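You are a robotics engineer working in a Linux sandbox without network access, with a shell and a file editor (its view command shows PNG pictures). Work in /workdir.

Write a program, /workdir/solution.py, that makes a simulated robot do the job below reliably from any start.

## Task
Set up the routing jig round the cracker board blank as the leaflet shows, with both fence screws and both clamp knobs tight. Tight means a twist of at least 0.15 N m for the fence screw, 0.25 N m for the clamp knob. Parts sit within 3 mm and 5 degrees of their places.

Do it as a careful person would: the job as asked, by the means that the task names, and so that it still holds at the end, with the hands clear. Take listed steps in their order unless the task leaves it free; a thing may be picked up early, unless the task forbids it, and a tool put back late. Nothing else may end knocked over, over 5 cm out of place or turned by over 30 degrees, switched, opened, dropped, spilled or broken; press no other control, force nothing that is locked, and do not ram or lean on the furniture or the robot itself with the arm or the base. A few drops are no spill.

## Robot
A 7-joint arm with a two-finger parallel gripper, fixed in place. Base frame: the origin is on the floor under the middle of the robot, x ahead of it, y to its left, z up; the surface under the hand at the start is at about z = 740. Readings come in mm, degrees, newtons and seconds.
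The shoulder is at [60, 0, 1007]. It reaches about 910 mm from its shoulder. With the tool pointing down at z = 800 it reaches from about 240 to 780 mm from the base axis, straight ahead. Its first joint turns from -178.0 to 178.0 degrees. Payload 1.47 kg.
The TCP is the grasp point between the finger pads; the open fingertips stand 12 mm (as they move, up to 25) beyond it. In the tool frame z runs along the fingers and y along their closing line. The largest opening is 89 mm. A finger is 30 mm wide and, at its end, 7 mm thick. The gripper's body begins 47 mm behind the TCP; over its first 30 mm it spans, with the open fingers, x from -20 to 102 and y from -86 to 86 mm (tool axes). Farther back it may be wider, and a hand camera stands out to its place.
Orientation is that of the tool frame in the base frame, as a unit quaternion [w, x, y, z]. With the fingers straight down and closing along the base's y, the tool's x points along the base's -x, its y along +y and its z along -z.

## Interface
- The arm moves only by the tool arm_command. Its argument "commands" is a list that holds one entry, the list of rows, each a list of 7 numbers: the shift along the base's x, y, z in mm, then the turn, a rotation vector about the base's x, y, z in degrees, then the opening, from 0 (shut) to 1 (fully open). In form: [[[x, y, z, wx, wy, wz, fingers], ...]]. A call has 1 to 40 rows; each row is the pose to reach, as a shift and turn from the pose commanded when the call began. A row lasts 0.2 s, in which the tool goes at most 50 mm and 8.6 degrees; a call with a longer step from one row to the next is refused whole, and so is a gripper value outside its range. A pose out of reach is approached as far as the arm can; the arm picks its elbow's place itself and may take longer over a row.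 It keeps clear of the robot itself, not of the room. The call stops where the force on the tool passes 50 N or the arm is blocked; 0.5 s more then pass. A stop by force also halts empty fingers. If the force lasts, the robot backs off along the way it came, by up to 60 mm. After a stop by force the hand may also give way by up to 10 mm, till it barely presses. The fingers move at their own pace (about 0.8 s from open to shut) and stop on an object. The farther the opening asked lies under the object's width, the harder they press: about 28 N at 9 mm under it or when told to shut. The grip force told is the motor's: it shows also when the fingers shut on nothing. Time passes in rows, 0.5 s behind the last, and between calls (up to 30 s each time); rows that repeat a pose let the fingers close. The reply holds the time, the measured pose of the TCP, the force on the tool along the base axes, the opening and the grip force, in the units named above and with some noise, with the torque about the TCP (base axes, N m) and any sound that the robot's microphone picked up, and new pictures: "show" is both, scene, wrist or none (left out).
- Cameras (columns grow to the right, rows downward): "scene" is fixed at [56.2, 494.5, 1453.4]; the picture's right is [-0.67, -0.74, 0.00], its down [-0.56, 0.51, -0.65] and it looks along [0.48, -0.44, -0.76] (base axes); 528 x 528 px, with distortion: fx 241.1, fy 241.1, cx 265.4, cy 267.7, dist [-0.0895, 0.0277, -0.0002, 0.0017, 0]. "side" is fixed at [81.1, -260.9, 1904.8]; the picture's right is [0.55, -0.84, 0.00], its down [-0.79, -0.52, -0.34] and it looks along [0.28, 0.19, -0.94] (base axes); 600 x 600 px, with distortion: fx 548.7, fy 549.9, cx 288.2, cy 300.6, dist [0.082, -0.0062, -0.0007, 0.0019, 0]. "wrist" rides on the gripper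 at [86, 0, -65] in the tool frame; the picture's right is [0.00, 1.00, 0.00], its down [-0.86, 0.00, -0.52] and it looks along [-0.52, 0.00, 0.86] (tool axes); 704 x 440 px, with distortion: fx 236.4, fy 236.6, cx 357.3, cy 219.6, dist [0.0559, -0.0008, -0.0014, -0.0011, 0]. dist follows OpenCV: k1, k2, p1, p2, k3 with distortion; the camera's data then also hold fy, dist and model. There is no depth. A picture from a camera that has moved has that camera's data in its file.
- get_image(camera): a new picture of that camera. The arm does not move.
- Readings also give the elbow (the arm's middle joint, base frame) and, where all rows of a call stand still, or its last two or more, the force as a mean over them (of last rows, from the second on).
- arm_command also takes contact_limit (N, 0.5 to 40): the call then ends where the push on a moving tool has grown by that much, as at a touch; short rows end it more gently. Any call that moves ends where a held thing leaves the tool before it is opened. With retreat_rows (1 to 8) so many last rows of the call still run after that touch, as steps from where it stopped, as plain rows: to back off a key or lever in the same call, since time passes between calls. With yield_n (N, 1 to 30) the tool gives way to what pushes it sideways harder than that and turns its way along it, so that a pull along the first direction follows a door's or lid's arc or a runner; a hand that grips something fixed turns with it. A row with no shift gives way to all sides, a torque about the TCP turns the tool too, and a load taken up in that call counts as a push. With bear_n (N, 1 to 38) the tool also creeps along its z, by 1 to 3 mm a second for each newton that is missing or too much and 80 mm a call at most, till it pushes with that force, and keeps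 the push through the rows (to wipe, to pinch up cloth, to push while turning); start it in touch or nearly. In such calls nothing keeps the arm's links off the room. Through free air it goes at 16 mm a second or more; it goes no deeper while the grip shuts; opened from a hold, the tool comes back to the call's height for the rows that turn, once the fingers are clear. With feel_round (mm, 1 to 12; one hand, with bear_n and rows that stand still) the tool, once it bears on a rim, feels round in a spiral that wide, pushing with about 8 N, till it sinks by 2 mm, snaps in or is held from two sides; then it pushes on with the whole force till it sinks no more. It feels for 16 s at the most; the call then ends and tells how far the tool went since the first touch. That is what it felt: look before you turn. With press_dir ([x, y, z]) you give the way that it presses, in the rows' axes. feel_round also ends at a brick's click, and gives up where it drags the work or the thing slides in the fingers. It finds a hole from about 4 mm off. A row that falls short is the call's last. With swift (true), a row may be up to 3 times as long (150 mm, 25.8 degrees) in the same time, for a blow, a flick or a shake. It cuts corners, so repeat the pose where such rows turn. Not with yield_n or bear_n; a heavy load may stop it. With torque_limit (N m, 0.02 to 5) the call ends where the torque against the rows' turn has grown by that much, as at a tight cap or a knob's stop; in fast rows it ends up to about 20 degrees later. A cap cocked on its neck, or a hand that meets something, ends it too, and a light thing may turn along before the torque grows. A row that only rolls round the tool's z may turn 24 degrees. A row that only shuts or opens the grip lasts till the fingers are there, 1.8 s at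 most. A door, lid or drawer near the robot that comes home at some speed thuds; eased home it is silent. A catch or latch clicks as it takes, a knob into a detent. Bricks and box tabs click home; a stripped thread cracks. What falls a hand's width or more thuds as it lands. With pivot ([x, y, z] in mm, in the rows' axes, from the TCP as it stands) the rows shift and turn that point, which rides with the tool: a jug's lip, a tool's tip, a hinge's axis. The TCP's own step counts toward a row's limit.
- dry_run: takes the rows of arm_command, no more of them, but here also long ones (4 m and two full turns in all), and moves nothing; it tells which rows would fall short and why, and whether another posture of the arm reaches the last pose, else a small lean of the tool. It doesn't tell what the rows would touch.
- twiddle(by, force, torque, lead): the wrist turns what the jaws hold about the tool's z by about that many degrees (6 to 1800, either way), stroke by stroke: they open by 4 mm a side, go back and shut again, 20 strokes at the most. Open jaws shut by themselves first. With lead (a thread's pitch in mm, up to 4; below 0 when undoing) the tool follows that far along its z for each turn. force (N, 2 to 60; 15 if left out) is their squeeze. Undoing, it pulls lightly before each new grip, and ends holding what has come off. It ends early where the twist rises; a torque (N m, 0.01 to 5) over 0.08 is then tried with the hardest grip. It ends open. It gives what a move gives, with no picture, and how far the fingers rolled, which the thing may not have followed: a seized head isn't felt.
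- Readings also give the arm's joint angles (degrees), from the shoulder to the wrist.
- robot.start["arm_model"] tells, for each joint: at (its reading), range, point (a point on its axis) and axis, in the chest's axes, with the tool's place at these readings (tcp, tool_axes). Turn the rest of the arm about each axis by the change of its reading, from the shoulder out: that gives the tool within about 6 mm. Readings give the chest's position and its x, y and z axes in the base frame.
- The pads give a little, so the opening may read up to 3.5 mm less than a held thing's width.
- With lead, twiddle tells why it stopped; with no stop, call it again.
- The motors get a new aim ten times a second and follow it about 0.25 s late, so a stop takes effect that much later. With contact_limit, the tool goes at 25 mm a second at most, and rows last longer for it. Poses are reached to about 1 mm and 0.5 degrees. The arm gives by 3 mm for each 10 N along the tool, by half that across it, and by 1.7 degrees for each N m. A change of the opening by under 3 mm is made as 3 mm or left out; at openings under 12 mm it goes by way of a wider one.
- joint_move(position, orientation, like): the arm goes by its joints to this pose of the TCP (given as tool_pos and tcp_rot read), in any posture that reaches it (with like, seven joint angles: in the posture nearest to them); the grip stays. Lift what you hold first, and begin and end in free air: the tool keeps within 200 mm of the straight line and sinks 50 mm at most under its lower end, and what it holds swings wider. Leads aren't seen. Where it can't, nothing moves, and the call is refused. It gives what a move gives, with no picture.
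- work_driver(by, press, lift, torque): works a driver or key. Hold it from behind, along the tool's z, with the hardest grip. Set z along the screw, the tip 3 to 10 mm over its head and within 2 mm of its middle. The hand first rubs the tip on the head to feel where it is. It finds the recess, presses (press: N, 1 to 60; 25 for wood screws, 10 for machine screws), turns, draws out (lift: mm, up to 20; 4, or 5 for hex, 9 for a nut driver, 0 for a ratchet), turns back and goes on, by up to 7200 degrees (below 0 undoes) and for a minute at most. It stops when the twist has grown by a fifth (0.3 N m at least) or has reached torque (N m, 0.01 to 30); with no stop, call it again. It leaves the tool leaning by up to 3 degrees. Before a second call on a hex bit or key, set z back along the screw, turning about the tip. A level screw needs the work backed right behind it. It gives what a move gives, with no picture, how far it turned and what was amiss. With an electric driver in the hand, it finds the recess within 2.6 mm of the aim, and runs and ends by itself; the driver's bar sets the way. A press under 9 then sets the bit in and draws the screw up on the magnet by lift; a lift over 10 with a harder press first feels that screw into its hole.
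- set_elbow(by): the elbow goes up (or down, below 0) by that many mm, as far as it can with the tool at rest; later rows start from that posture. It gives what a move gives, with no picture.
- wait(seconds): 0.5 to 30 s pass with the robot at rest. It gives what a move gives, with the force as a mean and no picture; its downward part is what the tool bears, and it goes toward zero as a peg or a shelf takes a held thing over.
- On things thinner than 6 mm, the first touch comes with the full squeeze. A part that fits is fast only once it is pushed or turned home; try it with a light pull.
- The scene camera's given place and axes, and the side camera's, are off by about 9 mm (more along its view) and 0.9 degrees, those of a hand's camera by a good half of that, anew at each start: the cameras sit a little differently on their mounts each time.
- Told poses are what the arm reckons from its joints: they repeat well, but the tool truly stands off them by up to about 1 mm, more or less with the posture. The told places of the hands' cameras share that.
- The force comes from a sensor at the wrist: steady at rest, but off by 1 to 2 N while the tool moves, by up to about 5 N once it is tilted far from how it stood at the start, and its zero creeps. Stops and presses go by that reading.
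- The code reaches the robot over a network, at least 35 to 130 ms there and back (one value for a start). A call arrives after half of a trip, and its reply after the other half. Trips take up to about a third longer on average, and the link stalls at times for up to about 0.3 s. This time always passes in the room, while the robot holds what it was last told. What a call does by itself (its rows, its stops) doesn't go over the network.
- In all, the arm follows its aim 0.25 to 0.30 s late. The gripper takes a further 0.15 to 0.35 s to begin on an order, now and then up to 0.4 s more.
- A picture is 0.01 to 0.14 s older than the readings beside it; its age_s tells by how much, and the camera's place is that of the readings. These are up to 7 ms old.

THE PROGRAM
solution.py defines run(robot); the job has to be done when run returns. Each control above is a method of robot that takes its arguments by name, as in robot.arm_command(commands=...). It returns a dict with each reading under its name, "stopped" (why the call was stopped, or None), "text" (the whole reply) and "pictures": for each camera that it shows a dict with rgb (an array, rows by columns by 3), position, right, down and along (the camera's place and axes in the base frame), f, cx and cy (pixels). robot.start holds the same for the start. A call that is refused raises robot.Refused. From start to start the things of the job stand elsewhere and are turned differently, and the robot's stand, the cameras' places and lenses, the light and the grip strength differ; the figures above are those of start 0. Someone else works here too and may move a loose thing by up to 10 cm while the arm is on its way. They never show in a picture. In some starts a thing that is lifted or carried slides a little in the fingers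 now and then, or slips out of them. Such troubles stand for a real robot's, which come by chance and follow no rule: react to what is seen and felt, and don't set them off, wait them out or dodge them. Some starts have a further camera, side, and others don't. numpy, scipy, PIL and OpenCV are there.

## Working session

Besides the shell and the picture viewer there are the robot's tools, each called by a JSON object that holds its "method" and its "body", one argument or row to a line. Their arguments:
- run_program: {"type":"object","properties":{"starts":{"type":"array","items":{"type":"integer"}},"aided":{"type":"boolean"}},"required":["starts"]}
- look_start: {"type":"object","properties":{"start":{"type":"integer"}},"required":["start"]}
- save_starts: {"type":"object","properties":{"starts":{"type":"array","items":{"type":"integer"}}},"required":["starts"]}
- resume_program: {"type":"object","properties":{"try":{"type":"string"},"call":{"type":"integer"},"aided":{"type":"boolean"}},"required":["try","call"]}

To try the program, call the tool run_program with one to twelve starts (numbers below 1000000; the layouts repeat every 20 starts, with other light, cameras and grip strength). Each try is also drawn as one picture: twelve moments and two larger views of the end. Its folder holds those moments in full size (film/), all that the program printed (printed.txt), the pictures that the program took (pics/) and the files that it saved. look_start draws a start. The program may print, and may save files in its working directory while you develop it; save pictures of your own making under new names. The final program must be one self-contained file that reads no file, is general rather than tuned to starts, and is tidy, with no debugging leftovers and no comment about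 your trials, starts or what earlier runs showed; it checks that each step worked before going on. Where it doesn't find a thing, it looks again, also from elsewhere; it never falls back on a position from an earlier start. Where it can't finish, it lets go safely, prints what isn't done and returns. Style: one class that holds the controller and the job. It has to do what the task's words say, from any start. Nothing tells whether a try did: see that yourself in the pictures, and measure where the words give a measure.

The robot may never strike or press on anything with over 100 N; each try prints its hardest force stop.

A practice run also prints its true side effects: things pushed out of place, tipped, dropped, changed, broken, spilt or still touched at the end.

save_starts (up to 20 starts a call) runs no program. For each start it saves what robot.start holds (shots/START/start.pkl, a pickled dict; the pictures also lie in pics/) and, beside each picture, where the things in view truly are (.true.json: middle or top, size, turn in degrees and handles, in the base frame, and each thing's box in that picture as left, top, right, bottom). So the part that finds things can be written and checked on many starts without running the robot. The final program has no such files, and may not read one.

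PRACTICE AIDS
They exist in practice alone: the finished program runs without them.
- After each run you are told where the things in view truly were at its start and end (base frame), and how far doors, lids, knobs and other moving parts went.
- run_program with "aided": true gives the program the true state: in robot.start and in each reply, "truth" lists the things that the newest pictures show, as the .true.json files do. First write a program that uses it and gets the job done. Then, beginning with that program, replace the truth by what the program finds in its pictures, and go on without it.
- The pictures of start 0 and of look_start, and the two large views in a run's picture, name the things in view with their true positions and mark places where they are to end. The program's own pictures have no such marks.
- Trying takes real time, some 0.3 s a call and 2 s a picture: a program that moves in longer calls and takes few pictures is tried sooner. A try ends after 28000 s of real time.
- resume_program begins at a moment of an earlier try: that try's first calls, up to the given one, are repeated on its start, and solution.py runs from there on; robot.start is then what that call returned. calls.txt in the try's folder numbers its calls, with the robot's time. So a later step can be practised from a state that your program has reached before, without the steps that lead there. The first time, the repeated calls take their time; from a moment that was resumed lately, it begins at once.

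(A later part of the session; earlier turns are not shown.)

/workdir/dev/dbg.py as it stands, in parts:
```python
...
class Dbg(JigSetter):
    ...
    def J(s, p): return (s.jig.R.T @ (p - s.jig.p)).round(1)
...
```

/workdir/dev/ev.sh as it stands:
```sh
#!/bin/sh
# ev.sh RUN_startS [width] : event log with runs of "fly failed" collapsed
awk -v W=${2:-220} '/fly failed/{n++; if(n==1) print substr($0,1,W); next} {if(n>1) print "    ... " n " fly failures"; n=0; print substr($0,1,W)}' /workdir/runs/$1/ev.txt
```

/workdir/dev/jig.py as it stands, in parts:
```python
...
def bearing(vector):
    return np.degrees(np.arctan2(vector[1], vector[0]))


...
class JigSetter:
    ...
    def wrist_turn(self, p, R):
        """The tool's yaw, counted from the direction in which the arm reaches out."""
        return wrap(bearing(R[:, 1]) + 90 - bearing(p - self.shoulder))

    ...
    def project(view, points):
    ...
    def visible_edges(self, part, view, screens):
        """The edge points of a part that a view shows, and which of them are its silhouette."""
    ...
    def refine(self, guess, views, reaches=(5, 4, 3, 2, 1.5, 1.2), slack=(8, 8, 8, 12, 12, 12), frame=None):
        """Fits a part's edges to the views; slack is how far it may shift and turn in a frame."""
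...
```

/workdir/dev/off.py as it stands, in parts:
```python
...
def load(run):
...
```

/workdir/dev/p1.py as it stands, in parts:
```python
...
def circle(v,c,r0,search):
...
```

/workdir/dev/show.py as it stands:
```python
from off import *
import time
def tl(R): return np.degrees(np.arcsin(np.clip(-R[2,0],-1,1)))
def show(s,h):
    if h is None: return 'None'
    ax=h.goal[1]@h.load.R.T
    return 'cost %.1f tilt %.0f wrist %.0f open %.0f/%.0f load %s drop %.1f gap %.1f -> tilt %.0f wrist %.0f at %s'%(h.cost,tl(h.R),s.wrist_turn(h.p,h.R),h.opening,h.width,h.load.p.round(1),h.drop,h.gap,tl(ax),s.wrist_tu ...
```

{"method": "run_program", "body": {
  "starts": [601,607,611,614,616,617,618,619,612,615,602,600]
}}

```text
start 601: the program ran to its end; ended at 887 s after 496 calls; force stops 0; side effects: none; picture: runs/028_start601/film.png
truly, at the start (base frame, mm): routing jig base middle [460.0, 5.0, 783.0], turned -90.0 degrees; drilled fence middle [318.0, 439.0, 759.0], turned 99.0 degrees; stop peg middle [298.0, -358.0, 763.0], turned 121.0 degrees; stop peg middle [468.0, -396.0, 763.0], turned 165.0 degrees; stop peg middle [329.0, -423.0, 763.0], turned -87.0 degrees; cracker board blank middle [417.0, 414.0, 759.0], turned -88.0 degrees; trough template middle [543.0, 419.0, 767.0], turned -88.0 degrees; heel post middle [301.0, -227.0, 763.0], turned -56.0 degrees; hold-down bar middle [455.0, -315.0, 757.0], turned -90.0 degrees; heel post middle [339.0, -349.0, 772.0], turned 58.0 degrees; hold-down bar middle [530.0, -315.0, 757.0], turned -90.0 degrees; fence screw middle [410.0, -494.0, 754.0], turned -137.0 degrees; fence screw middle [422.0, -523.0, 754.0], turned -57.0 degrees; clamp knob middle [375.0, -415.0, 762.0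], turned -90.0 degrees; clamp knob middle [593.0, -379.0, 762.0], turned 33.0 degrees; second routing jig parts board middle [435.0, -390.0, 764.0], turned -90.0 degrees
truly, at the end (base frame, mm): routing jig base middle [463.0, 9.0, 783.0], turned -90.0 degrees; drilled fence middle [507.0, 9.0, 770.0], turned -90.0 degrees; stop peg middle [298.0, -358.0, 763.0], turned 121.0 degrees; stop peg middle [468.0, -396.0, 763.0], turned 165.0 degrees; stop peg middle [329.0, -423.0, 763.0], turned -87.0 degrees; cracker board blank middle [417.0, 414.0, 759.0], turned -88.0 degrees; trough template middle [543.0, 419.0, 767.0], turned -88.0 degrees; heel post middle [301.0, -227.0, 763.0], turned -56.0 degrees; hold-down bar middle [455.0, -315.0, 757.0], turned -90.0 degrees; heel post middle [339.0, -349.0, 772.0], turned 58.0 degrees; hold-down bar middle [530.0, -315.0, 757.0], turned -90.0 degrees; fence screw middle [520.0, -36.0, 771.0], turned -86.0 degrees; fence screw middle [520.0, 54.0, 776.0], turned 128.0 degrees; clamp knob middle [375.0, -415.0, 762.0], turned -90.0 degrees; clamp knob middle [593.0, -379.0, 762.0], turned 33.0 degrees; leaflet middle [763.0, 84.0, 873.0], turned -83.0 degrees
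Stopped: no loose screw was found. Not done: screw, peg, blank, template, post, bar, knob.

start 607: the program ran to its end; ended at 2184 s after 1304 calls; force stops 0; side effects: none; picture: runs/028_start607/film.png
truly, at the start (base frame, mm): routing jig base middle [510.0, -45.0, 783.0], turned -90.0 degrees; drilled fence middle [388.0, 364.0, 759.0], turned -86.0 degrees; stop peg middle [357.0, -471.0, 763.0], turned -64.0 degrees; stop peg middle [516.0, -465.0, 763.0], turned 123.0 degrees; stop peg middle [348.0, -217.0, 754.0], turned -100.0 degrees; cracker board blank middle [486.0, 370.0, 759.0], turned -86.0 degrees; trough template middle [612.0, 379.0, 767.0], turned -86.0 degrees; heel post middle [415.0, -365.0, 772.0], turned 129.0 degrees; hold-down bar middle [521.0, -367.0, 757.0], turned -90.0 degrees; heel post middle [465.0, -408.0, 772.0], turned 115.0 degrees; hold-down bar middle [596.0, -367.0, 757.0], turned -90.0 degrees; fence screw middle [452.0, -548.0, 754.0], turned -94.0 degrees; fence screw middle [462.0, -578.0, 754.0], turned 66.0 degrees; clamp knob middle [344.0, -345.0, 762.0], turned 69.0 degrees; clamp knob middle [503.0, -527.0, 762.0], turned 114.0 degrees; leaflet middle [821.0, -6.0, 873.0], turned -92.0 degrees
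truly, at the end (base frame, mm): routing jig base middle [510.0, -45.0, 783.0], turned -90.0 degrees; drilled fence middle [553.0, -45.0, 770.0], turned -90.0 degrees; stop peg middle [454.0, -135.0, 761.0], turned 36.0 degrees; stop peg middle [454.0, 45.0, 761.0], turned 177.0 degrees; stop peg middle [495.0, 104.0, 761.0], turned 30.0 degrees; cracker board blank middle [494.0, -45.0, 770.0], turned -90.0 degrees; trough template middle [500.0, -45.0, 786.0], turned -90.0 degrees; heel post middle [494.0, 165.0, 770.0], turned -112.0 degrees; hold-down bar middle [495.0, 132.0, 800.0], turned -89.0 degrees; heel post middle [494.0, -255.0, 770.0], turned 92.0 degrees; hold-down bar middle [494.0, -221.0, 800.0], turned -90.0 degrees; fence screw middle [567.0, -90.0, 771.0], turned -16.0 degrees; fence screw middle [567.0, 0.0, 771.0], turned 169.0 degrees; clamp knob middle [495.0, 131.0, 821.0], turned 122.0 degrees; clamp knob middle [495.0, -221.0, 821.0], turned 113.0 degrees; leaflet middle [821.0, -6.0, 873.0], turned -92.0 degrees
The jig is set up, with both screws and both knobs tight.

start 611: the program ran to its end; ended at 2325 s after 1399 calls; force stops 0; side effects: none; picture: runs/028_start611/film.png
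truly, at the start (base frame, mm): routing jig base middle [460.0, 5.0, 783.0], turned -90.0 degrees; drilled fence middle [301.0, 431.0, 759.0], turned 93.0 degrees; stop peg middle [287.0, -180.0, 748.0], turned 154.0 degrees; stop peg middle [280.0, -292.0, 763.0], turned -64.0 degrees; stop peg middle [290.0, -369.0, 763.0], turned -2.0 degrees; cracker board blank middle [415.0, 431.0, 759.0], turned -89.0 degrees; trough template middle [541.0, 433.0, 767.0], turned -89.0 degrees; heel post middle [535.0, -271.0, 772.0], turned 113.0 degrees; hold-down bar middle [455.0, -315.0, 757.0], turned -90.0 degrees; heel post middle [389.0, -354.0, 772.0], turned 144.0 degrees; hold-down bar middle [553.0, -350.0, 757.0], turned 139.0 degrees; fence screw middle [277.0, -457.0, 754.0], turned 135.0 degrees; fence screw middle [543.0, -438.0, 754.0], turned 34.0 degrees; clamp knob middle [429.0, -414.0, 762.0], turned 166.0 degrees; clamp knob middle [419.0, -492.0, 762.0], turned 6.0 degrees; orange tee hex key middle [495.0, -470.0, 797.0], turned -90.0 degrees
truly, at the end (base frame, mm): routing jig base middle [460.0, 5.0, 783.0], turned -90.0 degrees; drilled fence middle [503.0, 5.0, 770.0], turned -90.0 degrees; stop peg middle [445.0, 154.0, 761.0], turned 83.0 degrees; stop peg middle [404.0, 95.0, 761.0], turned 18.0 degrees; stop peg middle [404.0, -85.0, 761.0], turned 32.0 degrees; cracker board blank middle [445.0, 5.0, 770.0], turned -90.0 degrees; trough template middle [449.0, 5.0, 786.0], turned -90.0 degrees; heel post middle [445.0, 215.0, 770.0], turned -134.0 degrees; hold-down bar middle [445.0, 181.0, 800.0], turned -89.0 degrees; heel post middle [445.0, -205.0, 770.0], turned 111.0 degrees; hold-down bar middle [444.0, -171.0, 800.0], turned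 91.0 degrees; fence screw middle [517.0, 50.0, 771.0], turned 4.0 degrees; fence screw middle [517.0, -40.0, 771.0], turned -28.0 degrees; clamp knob middle [445.0, 181.0, 821.0], turned -152.0 degrees; clamp knob middle [445.0, -171.0, 821.0], turned 16.0 degrees; leaflet middle [780.0, 62.0, 873.0], turned -94.0 degrees
The jig is set up, with both screws and both knobs tight.

start 614: the program ran to its end; ended at 2089 s after 1253 calls; force stops 0; side effects: none; picture: runs/028_start614/film.png
truly, at the start (base frame, mm): routing jig base middle [510.0, -45.0, 783.0], turned -90.0 degrees; drilled fence middle [342.0, 251.0, 759.0], turned -93.0 degrees; stop peg middle [335.0, -201.0, 754.0], turned -174.0 degrees; stop peg middle [337.0, -311.0, 763.0], turned 87.0 degrees; stop peg middle [499.0, -475.0, 763.0], turned 157.0 degrees; cracker board blank middle [478.0, 363.0, 759.0], turned -93.0 degrees; trough template middle [604.0, 357.0, 767.0], turned -93.0 degrees; heel post middle [435.0, -374.0, 772.0], turned -16.0 degrees; hold-down bar middle [507.0, -394.0, 757.0], turned 92.0 degrees; heel post middle [456.0, -415.0, 772.0], turned 74.0 degrees; hold-down bar middle [580.0, -365.0, 757.0], turned -90.0 degrees; fence screw middle [350.0, -500.0, 766.0], turned -90.0 degrees; fence screw middle [384.0, -541.0, 754.0], turned 127.0 degrees; clamp knob middle [425.0, -465.0, 762.0], turned -90.0 degrees; clamp knob middle [441.0, -560.0, 762.0], turned 42.0 degrees; second routing jig parts board middle [485.0, -440.0, 764.0], turned -90.0 degrees
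truly, at the end (base frame, mm): routing jig base middle [510.0, -45.0, 783.0], turned -90.0 degrees; drilled fence middle [553.0, -45.0, 770.0], turned -90.0 degrees; stop peg middle [454.0, 45.0, 761.0], turned 131.0 degrees; stop peg middle [454.0, -135.0, 761.0], turned -161.0 degrees; cracker board blank middle [494.0, -45.0, 770.0], turned -90.0 degrees; trough template middle [499.0, -45.0, 786.0], turned -90.0 degrees; heel post middle [494.0, 165.0, 770.0], turned 104.0 degrees; hold-down bar middle [495.0, -221.0, 800.0], turned 90.0 degrees; heel post middle [495.0, -255.0, 770.0], turned 17.0 degrees; hold-down bar middle [495.0, 132.0, 800.0], turned -90.0 degrees; fence screw middle [567.0, -90.0, 771.0], turned -51.0 degrees; fence screw middle [567.0, 0.0, 771.0], turned -127.0 degrees; clamp knob middle [495.0, 131.0, 821.0], turned -51.0 degrees; clamp knob middle [495.0, -221.0, 821.0], turned 34.0 degrees; leaflet middle [817.0, -141.0, 873.0], turned -92.0 degrees
The jig is set up, with both screws and both knobs tight.

start 616: the program ran to its end; ended at 1973 s after 1205 calls; force stops 0; side effects: none; picture: runs/028_start616/film.png
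truly, at the start (base frame, mm): routing jig base middle [510.0, 5.0, 783.0], turned -90.0 degrees; drilled fence middle [400.0, 378.0, 759.0], turned 108.0 degrees; stop peg middle [376.0, -180.0, 754.0], turned -122.0 degrees; stop peg middle [324.0, -201.0, 754.0], turned 154.0 degrees; stop peg middle [394.0, -406.0, 763.0], turned 166.0 degrees; cracker board blank middle [512.0, 406.0, 759.0], turned -89.0 degrees; trough template middle [639.0, 409.0, 767.0], turned -89.0 degrees; heel post middle [438.0, -300.0, 772.0], turned 70.0 degrees; hold-down bar middle [503.0, -326.0, 757.0], turned -90.0 degrees; heel post middle [375.0, -224.0, 763.0], turned -138.0 degrees; hold-down bar middle [596.0, -350.0, 757.0], turned -41.0 degrees; fence screw middle [420.0, -515.0, 754.0], turned -55.0 degrees; fence screw middle [376.0, -446.0, 754.0], turned -164.0 degrees; clamp knob middle [447.0, -425.0, 762.0], turned -30.0 degrees; clamp knob middle [478.0, -523.0, 762.0], turned -122.0 degrees
truly, at the end (base frame, mm): routing jig base middle [510.0, 5.0, 783.0], turned -90.0 degrees; drilled fence middle [554.0, 5.0, 770.0], turned -90.0 degrees; stop peg middle [495.0, 154.0, 761.0], turned 24.0 degrees; stop peg middle [454.0, 95.0, 761.0], turned -159.0 degrees; stop peg middle [454.0, -85.0, 761.0], turned -168.0 degrees; cracker board blank middle [495.0, 6.0, 770.0], turned -90.0 degrees; trough template middle [499.0, 5.0, 786.0], turned -90.0 degrees; heel post middle [495.0, -204.0, 770.0], turned 28.0 degrees; hold-down bar middle [495.0, 182.0, 800.0], turned -90.0 degrees; heel post middle [495.0, 215.0, 770.0], turned -20.0 degrees; hold-down bar middle [495.0, -170.0, 800.0], turned -90.0 degrees; fence screw middle [567.0, 50.0, 771.0],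 turned -18.0 degrees; fence screw middle [567.0, -40.0, 771.0], turned 135.0 degrees; clamp knob middle [495.0, 181.0, 821.0], turned 4.0 degrees; clamp knob middle [495.0, -171.0, 821.0], turned -124.0 degrees; leaflet middle [848.0, 37.0, 873.0], turned -89.0 degrees
The jig is set up, with both screws and both knobs tight.

start 617: the program ran to its end; ended at 2519 s after 1450 calls; force stops 0; side effects: none; picture: runs/028_start617/film.png
truly, at the start (base frame, mm): routing jig base middle [460.0, -95.0, 783.0], turned -90.0 degrees; drilled fence middle [301.0, 324.0, 759.0], turned -91.0 degrees; stop peg middle [589.0, -388.0, 763.0], turned 23.0 degrees; stop peg middle [272.0, -259.0, 754.0], turned 51.0 degrees; stop peg middle [454.0, -500.0, 763.0], turned -112.0 degrees; cracker board blank middle [399.0, 323.0, 759.0], turned -91.0 degrees; trough template middle [526.0, 322.0, 767.0], turned -91.0 degrees; heel post middle [386.0, -396.0, 772.0], turned 57.0 degrees; hold-down bar middle [455.0, -415.0, 757.0], turned -90.0 degrees; heel post middle [332.0, -427.0, 772.0], turned -84.0 degrees; hold-down bar middle [530.0, -415.0, 757.0], turned -90.0 degrees; fence screw middle [307.0, -585.0, 754.0], turned 179.0 degrees; fence screw middle [441.0, -623.0, 754.0], turned -155.0 degrees; clamp knob middle [367.0, -499.0, 762.0], turned -12.0 degrees; clamp knob middle [332.0, -638.0, 762.0], turned 103.0 degrees; first routing jig parts board middle [423.0, 323.0, 750.0], turned -91.0 degrees
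truly, at the end (base frame, mm): routing jig base middle [460.0, -96.0, 783.0], turned -90.0 degrees; drilled fence middle [504.0, -96.0, 770.0], turned -90.0 degrees; stop peg middle [405.0, -5.0, 761.0], turned 55.0 degrees; stop peg middle [446.0, 53.0, 761.0], turned -167.0 degrees; stop peg middle [404.0, -185.0, 761.0], turned 44.0 degrees; cracker board blank middle [445.0, -96.0, 770.0], turned -90.0 degrees; trough template middle [449.0, -96.0, 786.0], turned -90.0 degrees; heel post middle [445.0, 115.0, 770.0], turned -174.0 degrees; hold-down bar middle [445.0, 81.0, 800.0], turned -90.0 degrees; heel post middle [445.0, -305.0, 770.0], turned -104.0 degrees; hold-down bar middle [445.0, -271.0, 800.0], turned -89.0 degrees; fence screw middle [517.0, -141.0, 771.0], turned 110.0 degrees; fence screw middle [517.0, -51.0, 771.0], turned 173.0 degrees; clamp knob middle [445.0, 80.0, 821.0], turned 21.0 degrees; clamp knob middle [445.0, -272.0, 821.0], turned 109.0 degrees; leaflet middle [727.0, -102.0, 873.0], turned -98.0 degrees
The jig is set up, with both screws and both knobs tight.

start 618: the program ran to its end; ended at 1068 s after 575 calls; force stops 0; side effects: none; picture: runs/028_start618/film.png
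truly, at the start (base frame, mm): routing jig base middle [510.0, 5.0, 783.0], turned -90.0 degrees; drilled fence middle [325.0, 435.0, 759.0], turned -74.0 degrees; stop peg middle [388.0, -186.0, 754.0], turned -85.0 degrees; stop peg middle [636.0, -321.0, 763.0], turned -141.0 degrees; stop peg middle [353.0, -209.0, 754.0], turned -176.0 degrees; cracker board blank middle [461.0, 400.0, 759.0], turned -90.0 degrees; trough template middle [587.0, 400.0, 767.0], turned -90.0 degrees; heel post middle [412.0, -294.0, 772.0], turned 115.0 degrees; hold-down bar middle [521.0, -339.0, 757.0], turned -95.0 degrees; heel post middle [464.0, -367.0, 772.0], turned -63.0 degrees; hold-down bar middle [596.0, -345.0, 757.0], turned -95.0 degrees; fence screw middle [613.0, -462.0, 754.0], turned 100.0 degrees; fence screw middle [390.0, -481.0, 754.0], turned -93.0 degrees; clamp knob middle [351.0, -423.0, 762.0], turned 109.0 degrees; clamp knob middle [444.0, -523.0, 762.0], turned -27.0 degrees; first routing jig parts board middle [485.0, 400.0, 750.0], turned -90.0 degrees
truly, at the end (base frame, mm): routing jig base middle [510.0, 5.0, 783.0], turned -90.0 degrees; drilled fence middle [554.0, 5.0, 770.0], turned -90.0 degrees; stop peg middle [495.0, 154.0, 761.0], turned 13.0 degrees; stop peg middle [636.0, -321.0, 763.0], turned -141.0 degrees; stop peg middle [464.0, -11.0, 768.0], turned 77.0 degrees; cracker board blank middle [461.0, 400.0, 759.0], turned -90.0 degrees; trough template middle [587.0, 400.0, 767.0], turned -90.0 degrees; heel post middle [412.0, -294.0, 772.0], turned 115.0 degrees; hold-down bar middle [521.0, -339.0, 757.0], turned -95.0 degrees; heel post middle [464.0, -367.0, 772.0], turned -63.0 degrees; hold-down bar middle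 [596.0, -345.0, 757.0], turned -95.0 degrees; fence screw middle [567.0, -40.0, 771.0], turned 71.0 degrees; fence screw middle [567.0, 50.0, 771.0], turned 46.0 degrees; clamp knob middle [351.0, -423.0, 762.0], turned 109.0 degrees; clamp knob middle [444.0, -523.0, 762.0], turned -27.0 degrees; leaflet middle [821.0, -91.0, 873.0], turned -93.0 degrees
2030, in fit
    s.say('==', kind, s.J(poses[0][0]), '%ds real' % (time.time() - s.t0)); return super().fit(kind, poses)
                                                                                   ~~~~~~~~~~~^^^^^^^^^^^^^
  File "solution.py", line 1833, in fit
    avoid += [part.p] * unmoved
             ~~~~~~~~~^~~~~~~~~
TypeError: can't multiply sequence by non-int of type 'numpy.bool'

start 619: the program ran to its end; ended at 3062 s after 1781 calls; force stops 1, the hardest at 50 N; side effects: none; picture: runs/028_start619/film.png
truly, at the start (base frame, mm): routing jig base middle [510.0, -145.0, 783.0], turned -90.0 degrees; drilled fence middle [366.0, 214.0, 759.0], turned -98.0 degrees; stop peg middle [387.0, -347.0, 754.0], turned -38.0 degrees; stop peg middle [417.0, -556.0, 763.0], turned 50.0 degrees; stop peg middle [361.0, -302.0, 754.0], turned -59.0 degrees; cracker board blank middle [476.0, 280.0, 759.0], turned -85.0 degrees; trough template middle [607.0, 260.0, 767.0], turned -90.0 degrees; heel post middle [417.0, -425.0, 772.0], turned -90.0 degrees; hold-down bar middle [505.0, -465.0, 757.0], turned -90.0 degrees; heel post middle [448.0, -492.0, 772.0], turned -109.0 degrees; hold-down bar middle [580.0, -465.0, 757.0], turned -90.0 degrees; fence screw middle [591.0, -614.0, 754.0], turned -67.0 degrees; fence screw middle [343.0, -582.0, 754.0], turned 77.0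 degrees; clamp knob middle [324.0, -368.0, 753.0], turned -154.0 degrees; clamp knob middle [452.0, -676.0, 762.0], turned -125.0 degrees; second routing jig parts board middle [485.0, -540.0, 764.0], turned -90.0 degrees
truly, at the end (base frame, mm): routing jig base middle [510.0, -145.0, 783.0], turned -90.0 degrees; drilled fence middle [554.0, -145.0, 770.0], turned -90.0 degrees; stop peg middle [455.0, -55.0, 761.0], turned 4.0 degrees; stop peg middle [454.0, -235.0, 761.0], turned 86.0 degrees; stop peg middle [495.0, 4.0, 761.0], turned -102.0 degrees; cracker board blank middle [495.0, -146.0, 770.0], turned -90.0 degrees; trough template middle [500.0, -145.0, 786.0], turned -90.0 degrees; heel post middle [495.0, 65.0, 770.0], turned 24.0 degrees; hold-down bar middle [496.0, 31.0, 800.0], turned -90.0 degrees; heel post middle [495.0, -355.0, 770.0], turned -138.0 degrees; hold-down bar middle [495.0, -321.0, 800.0], turned -89.0 degrees; fence screw middle [567.0, -100.0, 771.0], turned 57.0 degrees; fence screw middle [567.0, -190.0, 771.0], turned 123.0 degrees; clamp knob middle [495.0, 31.0, 821.0], turned -145.0 degrees; clamp knob middle [495.0, -321.0, 821.0], turned -141.0 degrees; leaflet middle [776.0, -240.0, 873.0], turned -91.0 degrees
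The jig is set up, with both screws and both knobs tight.

start 612: the program ran to its end; ended at 912 s after 494 calls; force stops 0; side effects: none; picture: runs/028_start612/film.png
truly, at the start (base frame, mm): routing jig base middle [510.0, -45.0, 783.0], turned -90.0 degrees; drilled fence middle [481.0, 388.0, 759.0], turned -95.0 degrees; stop peg middle [328.0, -256.0, 754.0], turned 73.0 degrees; stop peg middle [327.0, -214.0, 754.0], turned 165.0 degrees; stop peg middle [340.0, -408.0, 763.0], turned -62.0 degrees; cracker board blank middle [579.0, 378.0, 759.0], turned -95.0 degrees; trough template middle [705.0, 367.0, 767.0], turned -95.0 degrees; heel post middle [358.0, -302.0, 772.0], turned -48.0 degrees; hold-down bar middle [505.0, -365.0, 757.0], turned -90.0 degrees; heel post middle [590.0, -404.0, 772.0], turned -129.0 degrees; hold-down bar middle [597.0, -342.0, 757.0], turned -162.0 degrees; fence screw middle [385.0, -563.0, 754.0], turned -70.0 degrees; fence screw middle [471.0, -540.0, 754.0], turned -102.0 degrees; clamp knob middle [414.0, -477.0, 762.0], turned 112.0 degrees; clamp knob middle [428.0, -572.0, 762.0], turned -101.0 degrees
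truly, at the end (base frame, mm): routing jig base middle [494.0, -32.0, 783.0], turned -85.0 degrees; drilled fence middle [538.0, -29.0, 770.0], turned -85.0 degrees; stop peg middle [328.0, -256.0, 754.0], turned 73.0 degrees; stop peg middle [327.0, -214.0, 754.0], turned 165.0 degrees; stop peg middle [340.0, -408.0, 763.0], turned -62.0 degrees; cracker board blank middle [579.0, 378.0, 759.0], turned -95.0 degrees; trough template middle [705.0, 367.0, 767.0], turned -95.0 degrees; heel post middle [358.0, -302.0, 772.0], turned -48.0 degrees; hold-down bar middle [505.0, -365.0, 757.0], turned -90.0 degrees; heel post middle [590.0, -404.0, 772.0], turned -129.0 degrees; hold-down bar middle [597.0, -342.0, 757.0], turned -162.0 degrees; fence screw middle [547.0, 18.0, 771.0], turned -18.0 degrees; fence screw middle [555.0, -72.0, 771.0], turned 13.0 degrees; clamp knob middle [414.0, -477.0, 762.0], turned 112.0 degrees; clamp knob middle [428.0, -572.0, 762.0], turned -101.0 degrees; leaflet middle [835.0, -30.0, 873.0], turned -92.0 degrees
Stopped: no loose screw was found. Not done: screw, peg, blank, template, post, bar, knob.

start 615: the program ran to its end; ended at 2212 s after 1309 calls; force stops 0; side effects: none; picture: runs/028_start615/film.png
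truly, at the start (base frame, mm): routing jig base middle [510.0, -145.0, 783.0], turned -90.0 degrees; drilled fence middle [357.0, 82.0, 758.0], turned 97.0 degrees; stop peg middle [631.0, -438.0, 763.0], turned -18.0 degrees; stop peg middle [540.0, -554.0, 763.0], turned 12.0 degrees; stop peg middle [321.0, -500.0, 763.0], turned 89.0 degrees; cracker board blank middle [461.0, 250.0, 759.0], turned -90.0 degrees; trough template middle [587.0, 250.0, 767.0], turned -90.0 degrees; heel post middle [446.0, -509.0, 772.0], turned 175.0 degrees; hold-down bar middle [505.0, -465.0, 757.0], turned -90.0 degrees; heel post middle [397.0, -480.0, 772.0], turned -134.0 degrees; hold-down bar middle [580.0, -465.0, 757.0], turned -90.0 degrees; fence screw middle [333.0, -582.0, 754.0], turned 165.0 degrees; fence screw middle [366.0, -637.0, 754.0], turned -126.0 degrees; clamp knob middle [323.0, -317.0, 753.0], turned 6.0 degrees; clamp knob middle [490.0, -594.0, 762.0], turned 20.0 degrees; first routing jig parts board middle [485.0, 250.0, 750.0], turned -90.0 degrees
truly, at the end (base frame, mm): routing jig base middle [510.0, -145.0, 783.0], turned -90.0 degrees; drilled fence middle [554.0, -145.0, 770.0], turned -90.0 degrees; stop peg middle [495.0, 4.0, 761.0], turned 106.0 degrees; stop peg middle [454.0, -235.0, 761.0], turned -124.0 degrees; stop peg middle [455.0, -55.0, 761.0], turned 154.0 degrees; cracker board blank middle [495.0, -144.0, 770.0], turned -90.0 degrees; trough template middle [499.0, -145.0, 786.0], turned -90.0 degrees; heel post middle [495.0, -355.0, 770.0], turned 153.0 degrees; hold-down bar middle [495.0, 32.0, 800.0], turned -90.0 degrees; heel post middle [495.0, 65.0, 770.0], turned -4.0 degrees; hold-down bar middle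 [495.0, -321.0, 800.0], turned -89.0 degrees; fence screw middle [567.0, -190.0, 771.0], turned -51.0 degrees; fence screw middle [567.0, -100.0, 771.0], turned -147.0 degrees; clamp knob middle [495.0, 31.0, 821.0], turned 24.0 degrees; clamp knob middle [495.0, -321.0, 821.0], turned 6.0 degrees; leaflet middle [791.0, -169.0, 873.0], turned -95.0 degrees
The jig is set up, with both screws and both knobs tight.

start 602: the program ran to its end; ended at 583 s after 280 calls; force stops 0; side effects: none; picture: runs/028_start602/film.png
truly, at the start (base frame, mm): routing jig base middle [463.0, 329.0, 783.0], turned -45.0 degrees; drilled fence middle [64.0, 501.0, 759.0], turned -42.0 degrees; stop peg middle [493.0, 75.0, 754.0], turned 28.0 degrees; stop peg middle [806.0, 105.0, 763.0], turned -135.0 degrees; stop peg middle [651.0, -86.0, 763.0], turned 23.0 degrees; cracker board blank middle [130.0, 574.0, 759.0], turned -42.0 degrees; trough template middle [215.0, 667.0, 767.0], turned -42.0 degrees; heel post middle [651.0, 67.0, 772.0], turned 172.0 degrees; hold-down bar middle [686.0, 99.0, 757.0], turned -45.0 degrees; heel post middle [602.0, 103.0, 772.0], turned -50.0 degrees; hold-down bar middle [739.0, 152.0, 757.0], turned -45.0 degrees; fence screw middle [679.0, -134.0, 754.0], turned -104.0 degrees; fence screw middle [745.0, -163.0, 751.0], turned -82.0 degrees; clamp knob middle [546.0, -45.0, 756.0], turned 145.0 degrees; clamp knob middle [774.0, -6.0, 762.0], turned -159.0 degrees; second routing jig parts board middle [725.0, 32.0, 764.0], turned -45.0 degrees
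truly, at the end (base frame, mm): routing jig base middle [463.0, 329.0, 783.0], turned -45.0 degrees; drilled fence middle [494.0, 360.0, 770.0], turned -45.0 degrees; stop peg middle [493.0, 75.0, 754.0], turned 28.0 degrees; stop peg middle [806.0, 105.0, 763.0], turned -135.0 degrees; stop peg middle [651.0, -86.0, 763.0], turned 23.0 degrees; cracker board blank middle [130.0, 574.0, 759.0], turned -42.0 degrees; trough template middle [215.0, 667.0, 767.0], turned -42.0 degrees; heel post middle [651.0, 67.0, 772.0], turned 172.0 degrees; hold-down bar middle [686.0, 99.0, 757.0], turned -45.0 degrees; heel post middle [602.0, 103.0, 772.0], turned -50.0 degrees; hold-down bar middle [739.0, 152.0, 757.0], turned -45.0 degrees; fence screw middle [535.0, 337.0, 771.0], turned -66.0 degrees; fence screw middle [750.0, -165.0, 749.0], turned -25.0 degrees; clamp knob middle [546.0, -45.0, 756.0], turned 145.0 degrees; clamp knob middle [774.0, -6.0, 762.0], turned -159.0 degrees; orange tee hex key middle [824.0, 18.0, 797.0], turned -45.0 degrees
2030, in fit
    s.say('==', kind, s.J(poses[0][0]), '%ds real' % (time.time() - s.t0)); return super().fit(kind, poses)
                                                                                   ~~~~~~~~~~~^^^^^^^^^^^^^
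  File "solution.py", line 1833, in fit
    avoid += [part.p] * unmoved
             ~~~~~~~~~^~~~~~~~~
TypeError: can't multiply sequence by non-int of type 'numpy.bool'

start 600: the program ran to its end; ended at 2111 s after 1236 calls; force stops 0; side effects: none; picture: runs/028_start600/film.png
truly, at the start (base frame, mm): routing jig base middle [460.0, 5.0, 783.0], turned -90.0 degrees; drilled fence middle [349.0, 361.0, 759.0], turned -103.0 degrees; stop peg middle [584.0, -222.0, 754.0], turned 113.0 degrees; stop peg middle [275.0, -275.0, 763.0], turned -126.0 degrees; stop peg middle [542.0, -413.0, 763.0], turned -47.0 degrees; cracker board blank middle [473.0, 424.0, 759.0], turned -95.0 degrees; trough template middle [599.0, 414.0, 767.0], turned -95.0 degrees; heel post middle [304.0, -374.0, 772.0], turned -99.0 degrees; hold-down bar middle [450.0, -338.0, 757.0], turned 86.0 degrees; heel post middle [396.0, -307.0, 772.0], turned 55.0 degrees; hold-down bar middle [530.0, -315.0, 757.0], turned -90.0 degrees; fence screw middle [388.0, -537.0, 754.0], turned -117.0 degrees; fence screw middle [531.0, -478.0, 754.0], turned -39.0 degrees; clamp knob middle [381.0, -397.0, 762.0], turned 13.0 degrees; clamp knob middle [419.0, -479.0, 762.0], turned 23.0 degrees; leaflet middle [674.0, 26.0, 873.0], turned -88.0 degrees
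truly, at the end (base frame, mm): routing jig base middle [460.0, 5.0, 783.0], turned -90.0 degrees; drilled fence middle [503.0, 5.0, 770.0], turned -90.0 degrees; stop peg middle [445.0, 154.0, 761.0], turned 116.0 degrees; stop peg middle [404.0, 96.0, 761.0], turned -108.0 degrees; stop peg middle [404.0, -85.0, 761.0], turned -50.0 degrees; cracker board blank middle [444.0, 6.0, 770.0], turned -90.0 degrees; trough template middle [449.0, 6.0, 786.0], turned -90.0 degrees; heel post middle [445.0, -205.0, 770.0], turned -118.0 degrees; hold-down bar middle [444.0, -171.0, 800.0], turned 90.0 degrees; heel post middle [445.0, 215.0, 770.0], turned 169.0 degrees; hold-down bar middle [445.0, 181.0, 800.0], turned -91.0 degrees; fence screw middle [517.0, 50.0, 771.0], turned -124.0 degrees; fence screw middle [517.0, -40.0, 771.0], turned 90.0 degrees; clamp knob middle [445.0, 181.0, 821.0], turned 58.0 degrees; clamp knob middle [445.0, -171.0, 821.0], turned 20.0 degrees; leaflet middle [674.0, 26.0, 873.0], turned -88.0 degrees
The jig is set up, with both screws and both knobs tight.
```

```bash
cd /workdir; for r in runs/028_*; do echo "$r $(tail -1 $r/ev.txt | cut -c1-230)"; done; sh dev/ev.sh 028_start601 230 | sed -n 7,45p
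```

```text
runs/028_start600 #1236 2111s END 3094s real fe 3 sc> sc 3 T sc 3 T D D ke 3 W pe 3 pe 3 pe 3 bl 3 te 4 po 3 po 3 ba 3 ba 3 kn 3 T kn 3 T
runs/028_start601 #496 887s END 1259s real fe 3 sc> sc 3 T sc 3
runs/028_start602 #280 583s END 920s real fe 3 sc> sc 3 T notaken notaken
runs/028_start607 #1304 2184s END 3030s real fe 3 sc 3 T sc> sc 3 T D D ke 3 W pe 3 pe 3 moved notaken pe 4 bl LOST bl 3 te 3 po 4 po 3 ba 3 ba 3 kn 3 T kn 3 T
runs/028_start611 #1399 2325s END 3181s real fe 5 sc> LOST sc> sc 3 T sc 3 T D D ke 4 W pe> pe 4 pe 3 pe 3 moved notaken bl 3 te 3 po 4 po 3 ba 3 ba 3 kn 3 T kn 3 T
runs/028_start612 #494 912s END 1751s real fe 3 sc> sc 3 T sc 3 T
runs/028_start614 #1253 2089s END 2965s real fe 3 sc 3 T sc> sc 3 T D D ke 3 W pe 3 pe 3 pe 3 bl 3 te 3 po 3 po 3 ba 4 ba 3 kn 4 T kn 3 T
runs/028_start615 #1309 2212s END 3198s real fe 3 sc> sc 3 T sc> sc 3 T D D ke 3 W pe 3 pe 4 pe 4 bl 4 te 4 po 3 po 3 ba 4 ba 3 kn 3 T kn 3 T
runs/028_start616 #1205 1973s END 2929s real fe 4 sc 3 T sc 3 T D D ke 3 W pe 4 pe 3 pe 3 bl 3 te 4 po 4 po 3 ba 3 ba 4 kn 4 T kn 3 T
runs/028_start617 #1450 2518s END 3456s real fe 3 sc> sc 3 T sc> sc 3 T NODRIVE NODRIVE ke LOST ke> ke 3 W D D ke 3 W pe 3 pe 4 pe 4 bl 3 te 3 po 5 po 3 ba 4 ba 3 kn 6 T kn NOTIN LOST T
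runs/028_start618 #575 1067s END 1615s real fe 3 sc> sc 3 T sc 3 T D D ke 3 W pe 4 moved notaken pe> LOST
runs/028_start619 #1781 3061s END 4100s real fe 3 sc NOTIN LOST T noplan noplan ke SWIVEL SWIVEL SWIVEL NOTIN SWIVEL SWIVEL 4 W sc> ke SWIVEL 3 W sc 3 T D D ke ke 5 W pe 3 pe 4 pe 3 bl LOST bl 4 te 4 po 3 po 3 ba 3 ba 3 kn 3 T kn 3 T
#88 164s   insert True [0.5 -0.3 29.3][2 -2 0] [0.5 -0.3 29.3][2 -2 0] [0.8 -0.6 -0 ][-0 -0 0]
#95 177s  seen_at 0 fence 0.72 [-0.4 43.8  9.4] t1 y-0.2  miss [-0.4  0.3 -0.6]
#95 177s == screw [45. 57. 16.] 374s real
#102 190s  inspect 2 screw 0.71 [499.2 -50.3  -5.4] t83 y-10.3 
#102 190s   take cost 7.6 tilt -0 wr -147 open 20/13 load [ 2.9 -0.  22. ] drop 0.0 gap 2.7 -> tilt 0 wr -102 [ -0. -55.   6.]
#116 229s   gripped 12.9 off [-0.6 -0.1  0.2] F [ 0.1 -0.3  0.1]
#130 256s  inspect 3 screw 0.77 [  0.2 -54.7   5.6] t83 y-119.2 
#130 256s   take cost 16.6 tilt 20 wr 76 open 29/13 load [-7.6 -0.  28.6] drop 10.2 gap 1.3 -> tilt -63 wr 105 [45. 57. 16.]
#148 279s   gripped 12.9 off [ 0.5 -0.2  0.4] F [ 0.  -0.4 -0.1]
#171 311s   insert True [0.2 -1 17.4][0 0 0] [0.2 -1 17.4][-0 0 0] [0.2 -0.8 9.7][-0 0 2]
#178 324s  seen_at 1 screw 0.80 [44.9 56.9 15.1] t1 y-149.8  miss [-0.1 -0.1 -0.9]
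#239 428s   spin True 0.01 [-245 w12.9>12.9 T0.05] 0.01 [-300 w12.9>13.3 T0.06] 0.01 [-301 w13.3>13.3 T0.03] 0.00 [-300 w13.3>13.3 T0.01] -0.01 [-300 w13.3>13.3 T0.06] 0.00 [-299 w12.9>13.3 T0.07]
#244 438s  seen_at 2 screw 0.56 [44.9 56.9 11.1] t2 y-148.6  miss [-0.1 -0.1  0.1]
#244 438s == screw [-45.  57.  16.] 750s real
#252 453s  inspect 4 screw 0.73 [527.9 -37.8  -5.4] t83 y-131.3 
#252 453s   take cost 14.0 tilt -63 wr 65 open 29/13 load [-5.6 -0.  33.4] drop 4.3 gap 1.0 -> tilt 20 wr 2 [-45.  57.  16.]
#270 481s   gripped 12.9 off [-0.1 -0.3  0.9] F [ 0.2  0.1 -0.1]
#292 514s   insert True [0.4 0.3 16.6][-0 0 0] [0.4 0.3 16.6][-0 -0 0] [0.3 0.2 3.8][-0 0 0]
#299 526s  seen_at 3 screw 0.21 [-49.5  58.2  17.6] t3 y-88.5  miss [-4.5  1.2  1.6]
#306 536s   scan 6 [-44.7  57.2  15.5] (160, 160) screw:
#306 536s  inspect 5 NONE for screw 0.36 [-44.7  57.2  15.5] t0 y-90.0 
#321 555s    fly failed [-152.9 -125.7  344.1] [ 152.1 -126.1  223.4] tilt -20 wr 0 4
#329 568s   scan 7 [ 0. 30.  0.] (600, 270) fence: blank:0.67 template:0.65 key:0.82 bar:0.77,0.76 knob:0.73,0.73 post:0.61,0.51 peg:0.76,0.74,0.73 socket:0.84,0.82,0.81,0.79,0.71,0.65,0.49 screw:0.33
#336 610s   scan 9 [-329.4   67.1   16.5] (160, 160) screw:0.51
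#336 610s  inspect 8 NONE for screw 0.28 [-329.4   67.1   16.5] t14 y1.3 
#343 623s   scan 11 [-477.    95.8   -5.4] (160, 160) screw:0.42
#343 623s  inspect 10 NONE for screw 0.42 [-477.    95.8   -5.4] t83 y-167.7 
#350 636s   scan 13 [-328.4   67.7    8. ] (160, 160) screw:0.45
#350 636s  inspect 12 NONE for screw 0.36 [-328.4   67.7    8. ] t112 y143.0 
#357 650s   scan 15 [-179.5  -12.6   49. ] (160, 160) screw:0.68
#357 650s  inspect 14 NONE for screw 0.38 [-179.5  -12.6   49. ] t0 y27.1 
#364 664s   scan 17 [-335.4  100.3    0.3] (160, 160) screw:0.27
#364 664s  inspect 16 NONE for screw 0.42 [-335.4  100.3    0.3] t104 y7.5 
#393 704s    fly failed [   8.2 -174.4  154.7] [ 164.  -178.1  154.7] tilt -20 wr 62 4
#411 736s   scan 18 [ 0. 30.  0.] (600, 270) screw:0.37
#419 754s   scan 20 [-327.6  103.6   -5.4] (160, 160) screw:0.28
#419 754s  inspect 19 NONE for screw 0.32 [-327.6  103.6   -5.4] t83 y-13.3 
#426 769s   scan 22 [-476.1   65.9   34. ] (160, 160) screw:0.62
#426 769s  inspect 21 NONE for screw 0.24 [-476.1   65.9   34. ] t0 y0.1 
```

```bash
cd /workdir; sh dev/ev.sh 028_start612 260 | sed -n 7,42p
```

```text
#92 175s  seen_at 0 fence 0.89 [ 0.4 43.5 10.2] t1 y0.0  miss [ 0.4 -0.   0.2]
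#92 175s == screw [45. 57. 16.] 393s real
#99 187s  inspect 2 screw 0.81 [495.8 -39.6  -5.4] t83 y160.0 
#99 187s   take cost 2.1 tilt -0 wr -115 open 29/13 load [12.9  0.  22.8] drop 0.0 gap 3.5 -> tilt -0 wr -95 [ -0. -55.   6.]
#113 235s   gripped 12.8 off [0.  0.3 0.3] F [ 0.2 -0.4  0. ]
#127 264s  inspect 3 screw 0.78 [  1.  -55.    5.6] t83 y143.5 
#127 264s   take cost 15.6 tilt -50 wr -97 open 29/13 load [-2.9  0.  32.1] drop 9.0 gap 1.0 -> tilt 33 wr 13 [45. 57. 16.]
#143 289s   gripped 12.8 off [0.3 0.1 1.5] F [ 0.   0.  -1.4]
#167 322s   insert True [-0.8 0.2 16.2][0 -0 -0] [-0.8 0.1 16.2][0 -0 -0] [-0.7 0.3 8.1][0 -0 -0]
#174 336s  seen_at 1 screw 0.50 [44.7 56.8 16. ] t2 y-90.6  miss [-0.3 -0.2  0. ]
#231 440s    STOP stopped in row 2: the held thing left the tool; the commanded pose is now the measured one [-0.6 -0.7  1.7]
#235 450s   spin True 0.00 [-250 w12.8>12.4 T0.05] -0.08 [-301 w12.8>12.8 T0.08] 0.03 [-299 w12.8>12.8 T0.09] 0.13 [-299 w12.8>13.1 T0.08] 0.13 [-299 w12.8>12.8 T0.06] 0.00 [-300 w12.8>12.8 T0.06]
#240 460s  seen_at 2 screw 0.60 [45.  56.9 11.4] t1 y-91.2  miss [ 0.  -0.1  0.4]
#240 460s == screw [-45.  57.  16.] 919s real
#247 471s  inspect 4 screw 0.82 [ 518.7 -125.7   -5.4] t83 y-95.8 
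#247 471s   take cost 20.8 tilt -50 wr 56 open 20/13 load [-4.9 -0.  29.9] drop 11.9 gap 1.1 -> tilt 33 wr 0 [-45.  57.  16.]
#261 496s   gripped 12.8 off [ 0.3 -0.6  0.3] F [ 0.5 -2.5  2.1]
#285 530s   insert True [-0.3 0.4 17.7][0 -0 1] [-0.2 0.4 17.7][0 -0 1] [-0.4 0.1 10.8][0 -0 0]
#292 543s  seen_at 3 screw 0.45 [-45.3  56.7  16.1] t2 y-88.2  miss [-0.3 -0.3  0.1]
#353 654s   spin True -0.02 [-243 w12.8>12.8 T0.06] 0.06 [-299 w12.8>12.8 T0.08] -0.06 [-299 w13.1>13.1 T0.03] 0.10 [-300 w13.1>12.8 T0.05] 0.04 [-299 w12.8>12.8 T0.05] -0.01 [-301 w12.8>13.1 T0.11]
#355 657s    STOP the held thing left the tool; the commanded pose is now the measured one [ 3.  -2.3  7. ]
#355 657s    fly failed [-63.5  42.6 118.7] [-52.6  61.4  97.5] tilt -0 wr -121 4
#359 665s  seen_at 4 screw 0.00 [-45.4  57.    5. ] t2 y-88.9  miss [-0.4 -0.  -6. ]
#359 665s == screw [-45.  57.  16.] 1482s real
#366 675s   scan 6 [-45.  57.  16.] (160, 160) screw:
#366 675s  inspect 5 NONE for screw 0.00 [-45.  57.  16.] t0 y-88.2 
#383 704s   scan 7 [ 0. 30.  0.] (600, 270) fence: blank:0.76 template:0.61 key:0.84 bar:0.78,0.75 knob:0.80,0.79 post:0.60,0.59 peg:0.77,0.75,0.74 socket:0.86,0.76,0.74,0.72,0.69,0.63,0.62 screw:0.59
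#391 745s   scan 9 [-492.4  215.9    2.9] (160, 160) screw:
#391 745s  inspect 8 NONE for screw 0.42 [-492.4  215.9    2.9] t16 y1.4 
#434 805s   scan 10 [ 0. 30.  0.] (600, 270) screw:0.37
#443 823s   scan 12 [-490.5  213.8   14.6] (160, 160) screw:
#443 823s  inspect 11 NONE for screw 0.31 [-490.5  213.8   14.6] t12 y-0.8 
#486 888s   scan 13 [ 0. 30.  0.] (600, 270) screw:0.38
#493 905s   scan 15 [ -67.5 -235.2    1.9] (160, 160) screw:
#493 905s  inspect 14 NONE for screw 0.32 [ -67.5 -235.2    1.9] t17 y-1.2 
#494 912s END 1751s real fe 3 sc> sc 3 T sc 3 T
```

```bash
cd /workdir; sed -n '/    def dark_spots/,/    def tint_map/p' dev/jig.py; sed -n 288,300p runs/028_start601/calls.txt; sed -n 346,360p runs/028_start612/calls.txt; cat dev/mk.sh
```

```text
    def dark_spots(self, view, grid):
        """How much each cell of a 2 mm grid looks like a hole."""
        pixels = self.project(view, grid)
        grey = cv2.GaussianBlur(np.log(sample(view.rgb.mean(2), pixels) + 8), (0, 0), 0.8)
        spots = cv2.morphologyEx(grey, cv2.MORPH_BLACKHAT, cv2.getStructuringElement(cv2.MORPH_ELLIPSE, (11, 11)))
        return cv2.GaussianBlur(spots * self.in_picture(view, pixels), (0, 0), 1.2)

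    def match_base(self, view, height):
        """How many of the base's holes a view shows in their pattern, and the base's pose."""
        grid = self.plane(np.r_[view.eye[:2], height], np.eye(3), 520, 520, 2)
        dark = self.dark_spots(view, grid)
        peaks = (dark == ndimage.maximum_filter(dark, 9)) & (dark > 0.25)
        spots = grid[peaks][np.argsort(-dark[peaks])[:150]] @ (1, 1j, 0)
        holes, best = BASE_HOLES @ (1, 1j, 0), (0.0, None)
        for a, b in ((3, 4), (0, 1), (2, 4)):
            turns = (spots[None] - spots[:, None]) / (holes[b] - holes[a])
            for i, j in np.argwhere(abs(abs(turns) - 1) < 0.07):
                middle = spots[i] - turns[i, j] * holes[a]
                misses = abs((middle + turns[i, j] * holes)[:, None] - spots).min(1)
                count = np.exp(-(misses / 5) ** 2).sum()
                if count > best[0]:
                    R = turn("z", np.angle(turns[i, j], deg=True))
                    best = count, self.thing("base", (middle.real, middle.imag, height), R)
        return best

    def find_base(self):
        """Looks down on the table from high up till the base shows."""
        self.grip(0)
        height, out = self.shoulder[2] - 247, bearing(self.p - self.shoulder)
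        best = 0.0, None
        for reach, side in itertools.product((340, 460), sorted((-15, 15, 45, -45), key=lambda a: abs(a - out))):
            p = self.shoulder + turn("z", side) @ (reach, 0, 75)
            if self.fly(p, self.attitude(side, -25)):
                best = max(best, self.match_base(self.snap(), height), key=lambda match: match[0])
            if best[0] > 6.2:
                break
        if best[0] < 5.2:
            raise Stuck("the jig's base was not found")
        self.place_base(best[1])

    def place_base(self, base):
        self.jig = base
        self.floors = [base, self.thing("table", base.p, base.R)]
        self.things = [self.thing(kind, base.p, base.R) for kind in ("fittings", "beside the table")]

    def hole_pixel(self, view, middle, radius, search):
        """Where a hole of the base, expected about there, lies in a view; None if it is unclear."""
        grid = self.plane(middle, np.eye(3), search + 10, search + 10, 0.5)
        pixels = self.project(view, grid)
        if not self.in_picture(view, pixels).all():
            return None
        grey = np.float32(view.rgb[..., 2] if radius > 6 else view.rgb.mean(2))
        patch = np.log(sample(grey, pixels) + 8)
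        blob = (cv2.GaussianBlur(patch, (0, 0), 6) - cv2.GaussianBlur(patch, (0, 0), 12))[20:-20, 20:-20]
        middle = grid[20:-20, 20:-20].reshape(-1, 3)[blob.argmin()].copy()
        angles = np.linspace(0, 2 * np.pi, 48, endpoint=False)
        spokes = np.c_[np.cos(angles), np.sin(angles), 0 * angles]
        for span in (3, 1.5, 1.5):
            radii = radius + np.arange(-span, span, 0.1)
            profiles = sample(grey, self.project(view, middle + spokes[:, None] * radii[:, None]), cv2.INTER_CUBIC)
            rim = radii[ndimage.gaussian_filter1d(profiles, 4, axis=1, order=1, mode="nearest").argmax(1)]
            fit = least_squares(lambda x: x[2] + spokes[:, :2] @ x[:2] - rim, [0, 0, radius],
                                loss="cauchy", f_scale=0.2)
            middle[:2] += fit.x[:2]
        sharp = np.percentile(abs(fit.fun), 80) < 0.4 and abs(fit.x[2] - radius) < 1
        return self.project(view, middle) if sharp else None

    def pattern_shift(self, view):
        """By how much the base's holes appear displaced in a view."""
        dark = np.minimum(self.dark_spots(view, self.plane(self.jig.p, self.jig.R, 260, 110, 2)), 0.7)
        votes = sum(dark[round(35 + y / 2):, round(110 + x / 2):][:41, :41] for x, y, _ in BASE_HOLES)
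        row, column = np.unravel_index(ndimage.gaussian_filter(votes, 1).argmax(), votes.shape)
        return self.jig.R @ (2 * column - 40, 2 * row - 40, 0)

    def calibrate(self):
        """Measures the base's pose and the camera's mount together, on the base's holes."""
        views, away = [], bearing(self.jig.R[:, 1])
        for x, yaw, tilt in ((-90, -110, 0), (110, -80, 18), (-100, -50, -30), (0, -25, 15), (0, 0, -15),
                             (100, 50, -30), (0, 70, -40), (-110, 80, 18), (90, 110, 0)):
            pose = self.view_pose(self.on_jig(x, -15), away + yaw, tilt, 250, 5)
            if self.fly(pose.p, pose.R):
                views.append(self.snap())

        def holes(x):
            return x[6:9] + BASE_HOLES @ turn("z", x[9]).T

        def misses(x):
            self.mount = x[:6]
            for view in views:
                self.aim(view)
            places = holes(x)
            return np.ravel([self.project(view, places[i]) - pixel for view, i, pixel in seen])

        x = np.r_[self.mount, self.jig.p, bearing(self.jig.R[:, 0])]
        for search in (5, 2):
            seen = [(view, i, self.hole_pixel(view, hole, BASE_HOLE_RADII[i], search)) for view in views
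                    for i, hole in enumerate(holes(x) + (self.pattern_shift(view) if search > 2 else 0))]
            seen = [entry for entry in seen if entry[2] is not None]
            if len(seen) < 12:
                raise Stuck("the base's holes were not seen well enough")
            x = least_squares(misses, x, loss="soft_l1", f_scale=0.3).x
            error = np.median(abs(misses(x)))
        if error > 0.6:
            raise Stuck("the hand camera could not be calibrated")
        self.place_base(self.thing("base", x[6:9], turn("z", x[9])))
        colours = []
        for view in views:
            pixels = self.project(view, self.plane(self.jig.p, self.jig.R, 130, 40, 10))
            colours.append(sample(view.rgb, pixels)[self.in_picture(view, pixels) & (pixels[..., 1] < 250)])
        colours = np.vstack(colours)
        logs = np.log(colours[colours[:, 0] <= max(235, np.percentile(colours[:, 0], 10))] + 6)
        self.cast = np.median(logs[:, ::2] - logs[:, 1:2], 0)
        for view in views:
            self.prepare(view)
        return views

    # ------------------------------------------------------------------ finding parts

    def tint_map(self, views, tint, grid):
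288 521.2 s joint_move
289 522.0 s arm_command
290 525.9 s joint_move
291 526.7 s arm_command
292 527.8 s arm_command
293 528.8 s joint_move
294 529.6 s arm_command
295 531.1 s joint_move
296 531.9 s arm_command
297 535.9 s joint_move
298 536.7 s arm_command
299 538.6 s arm_command
300 541.4 s joint_move
346 647.4 s arm_command
347 651.4 s arm_command
348 653.6 s arm_command
349 654.6 s arm_command
350 656.2 s arm_command
351 657.9 s joint_move
352 659.2 s joint_move
353 660.0 s arm_command
354 665.0 s joint_move
355 665.8 s arm_command
356 666.8 s arm_command
357 667.9 s joint_move
358 668.7 s arm_command
359 670.1 s joint_move
360 671.0 s arm_command
#!/bin/sh
cd /workdir; cat dev/jig.py dev/dbg.py $1 > solution.py; python -m py_compile solution.py
```

```bash
cd /workdir/dev; cat > o86.py <<'E'
from show import *
s,V,D=load('028_start601'); J=lambda p:(s.jig.R.T@(p-s.jig.p)).round(1)
ims=[]
for k in (2,3):
    n,kind,pose,st=D['seens'][k]; s.things,s.floors=pickle.loads(st)
    f=[t for t in s.things if t.kind=='fence'][0]
    for i in (n,n+1):
        v=V[i]; r=s.refine(f,[v],slack=(8,8,.02,.02,.02,3)); print(k,i,J(v.p),'tilt %.0f wr %.0f'%(tl(v.R),s.wrist_turn(v.p,v.R)),J(r.p),'%.2f'%r.score, round(bearing(s.jig.R.T@r.R[:,0]),1))
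        im=v.rgb.copy()
        E,sil=s.visible_edges(f,v,[]); 
        for q in s.project(v,f.p+E[:,:3]@f.R.T): cv2.circle(im,(int(q[0]+.5),int(q[1]+.5)),0,(0,255,255),-1)
        ims.append(im)
cv2.imwrite('/workdir/pics/a.png',np.vstack([np.hstack(ims[i:i+2]) for i in (0,2)])[...,::-1])
E
python3 o86.py
```

```text
2 34 [38.3 61.8 97.6] tilt 0 wr -121 [-0.  43.4 10. ] 0.70 0.0
2 35 [52.  51.8 97.7] tilt 0 wr 61 [ 0.3 43.5 10. ] 0.64 -0.2
3 40 [-47.9  48.9 102.6] tilt 0 wr -31 [-3.6 46.4 10. ] 0.61 0.2
3 41 [-37.6  62.4 102.4] tilt 0 wr 121 [-3.6 46.9 10. ] 0.71 0.4
```

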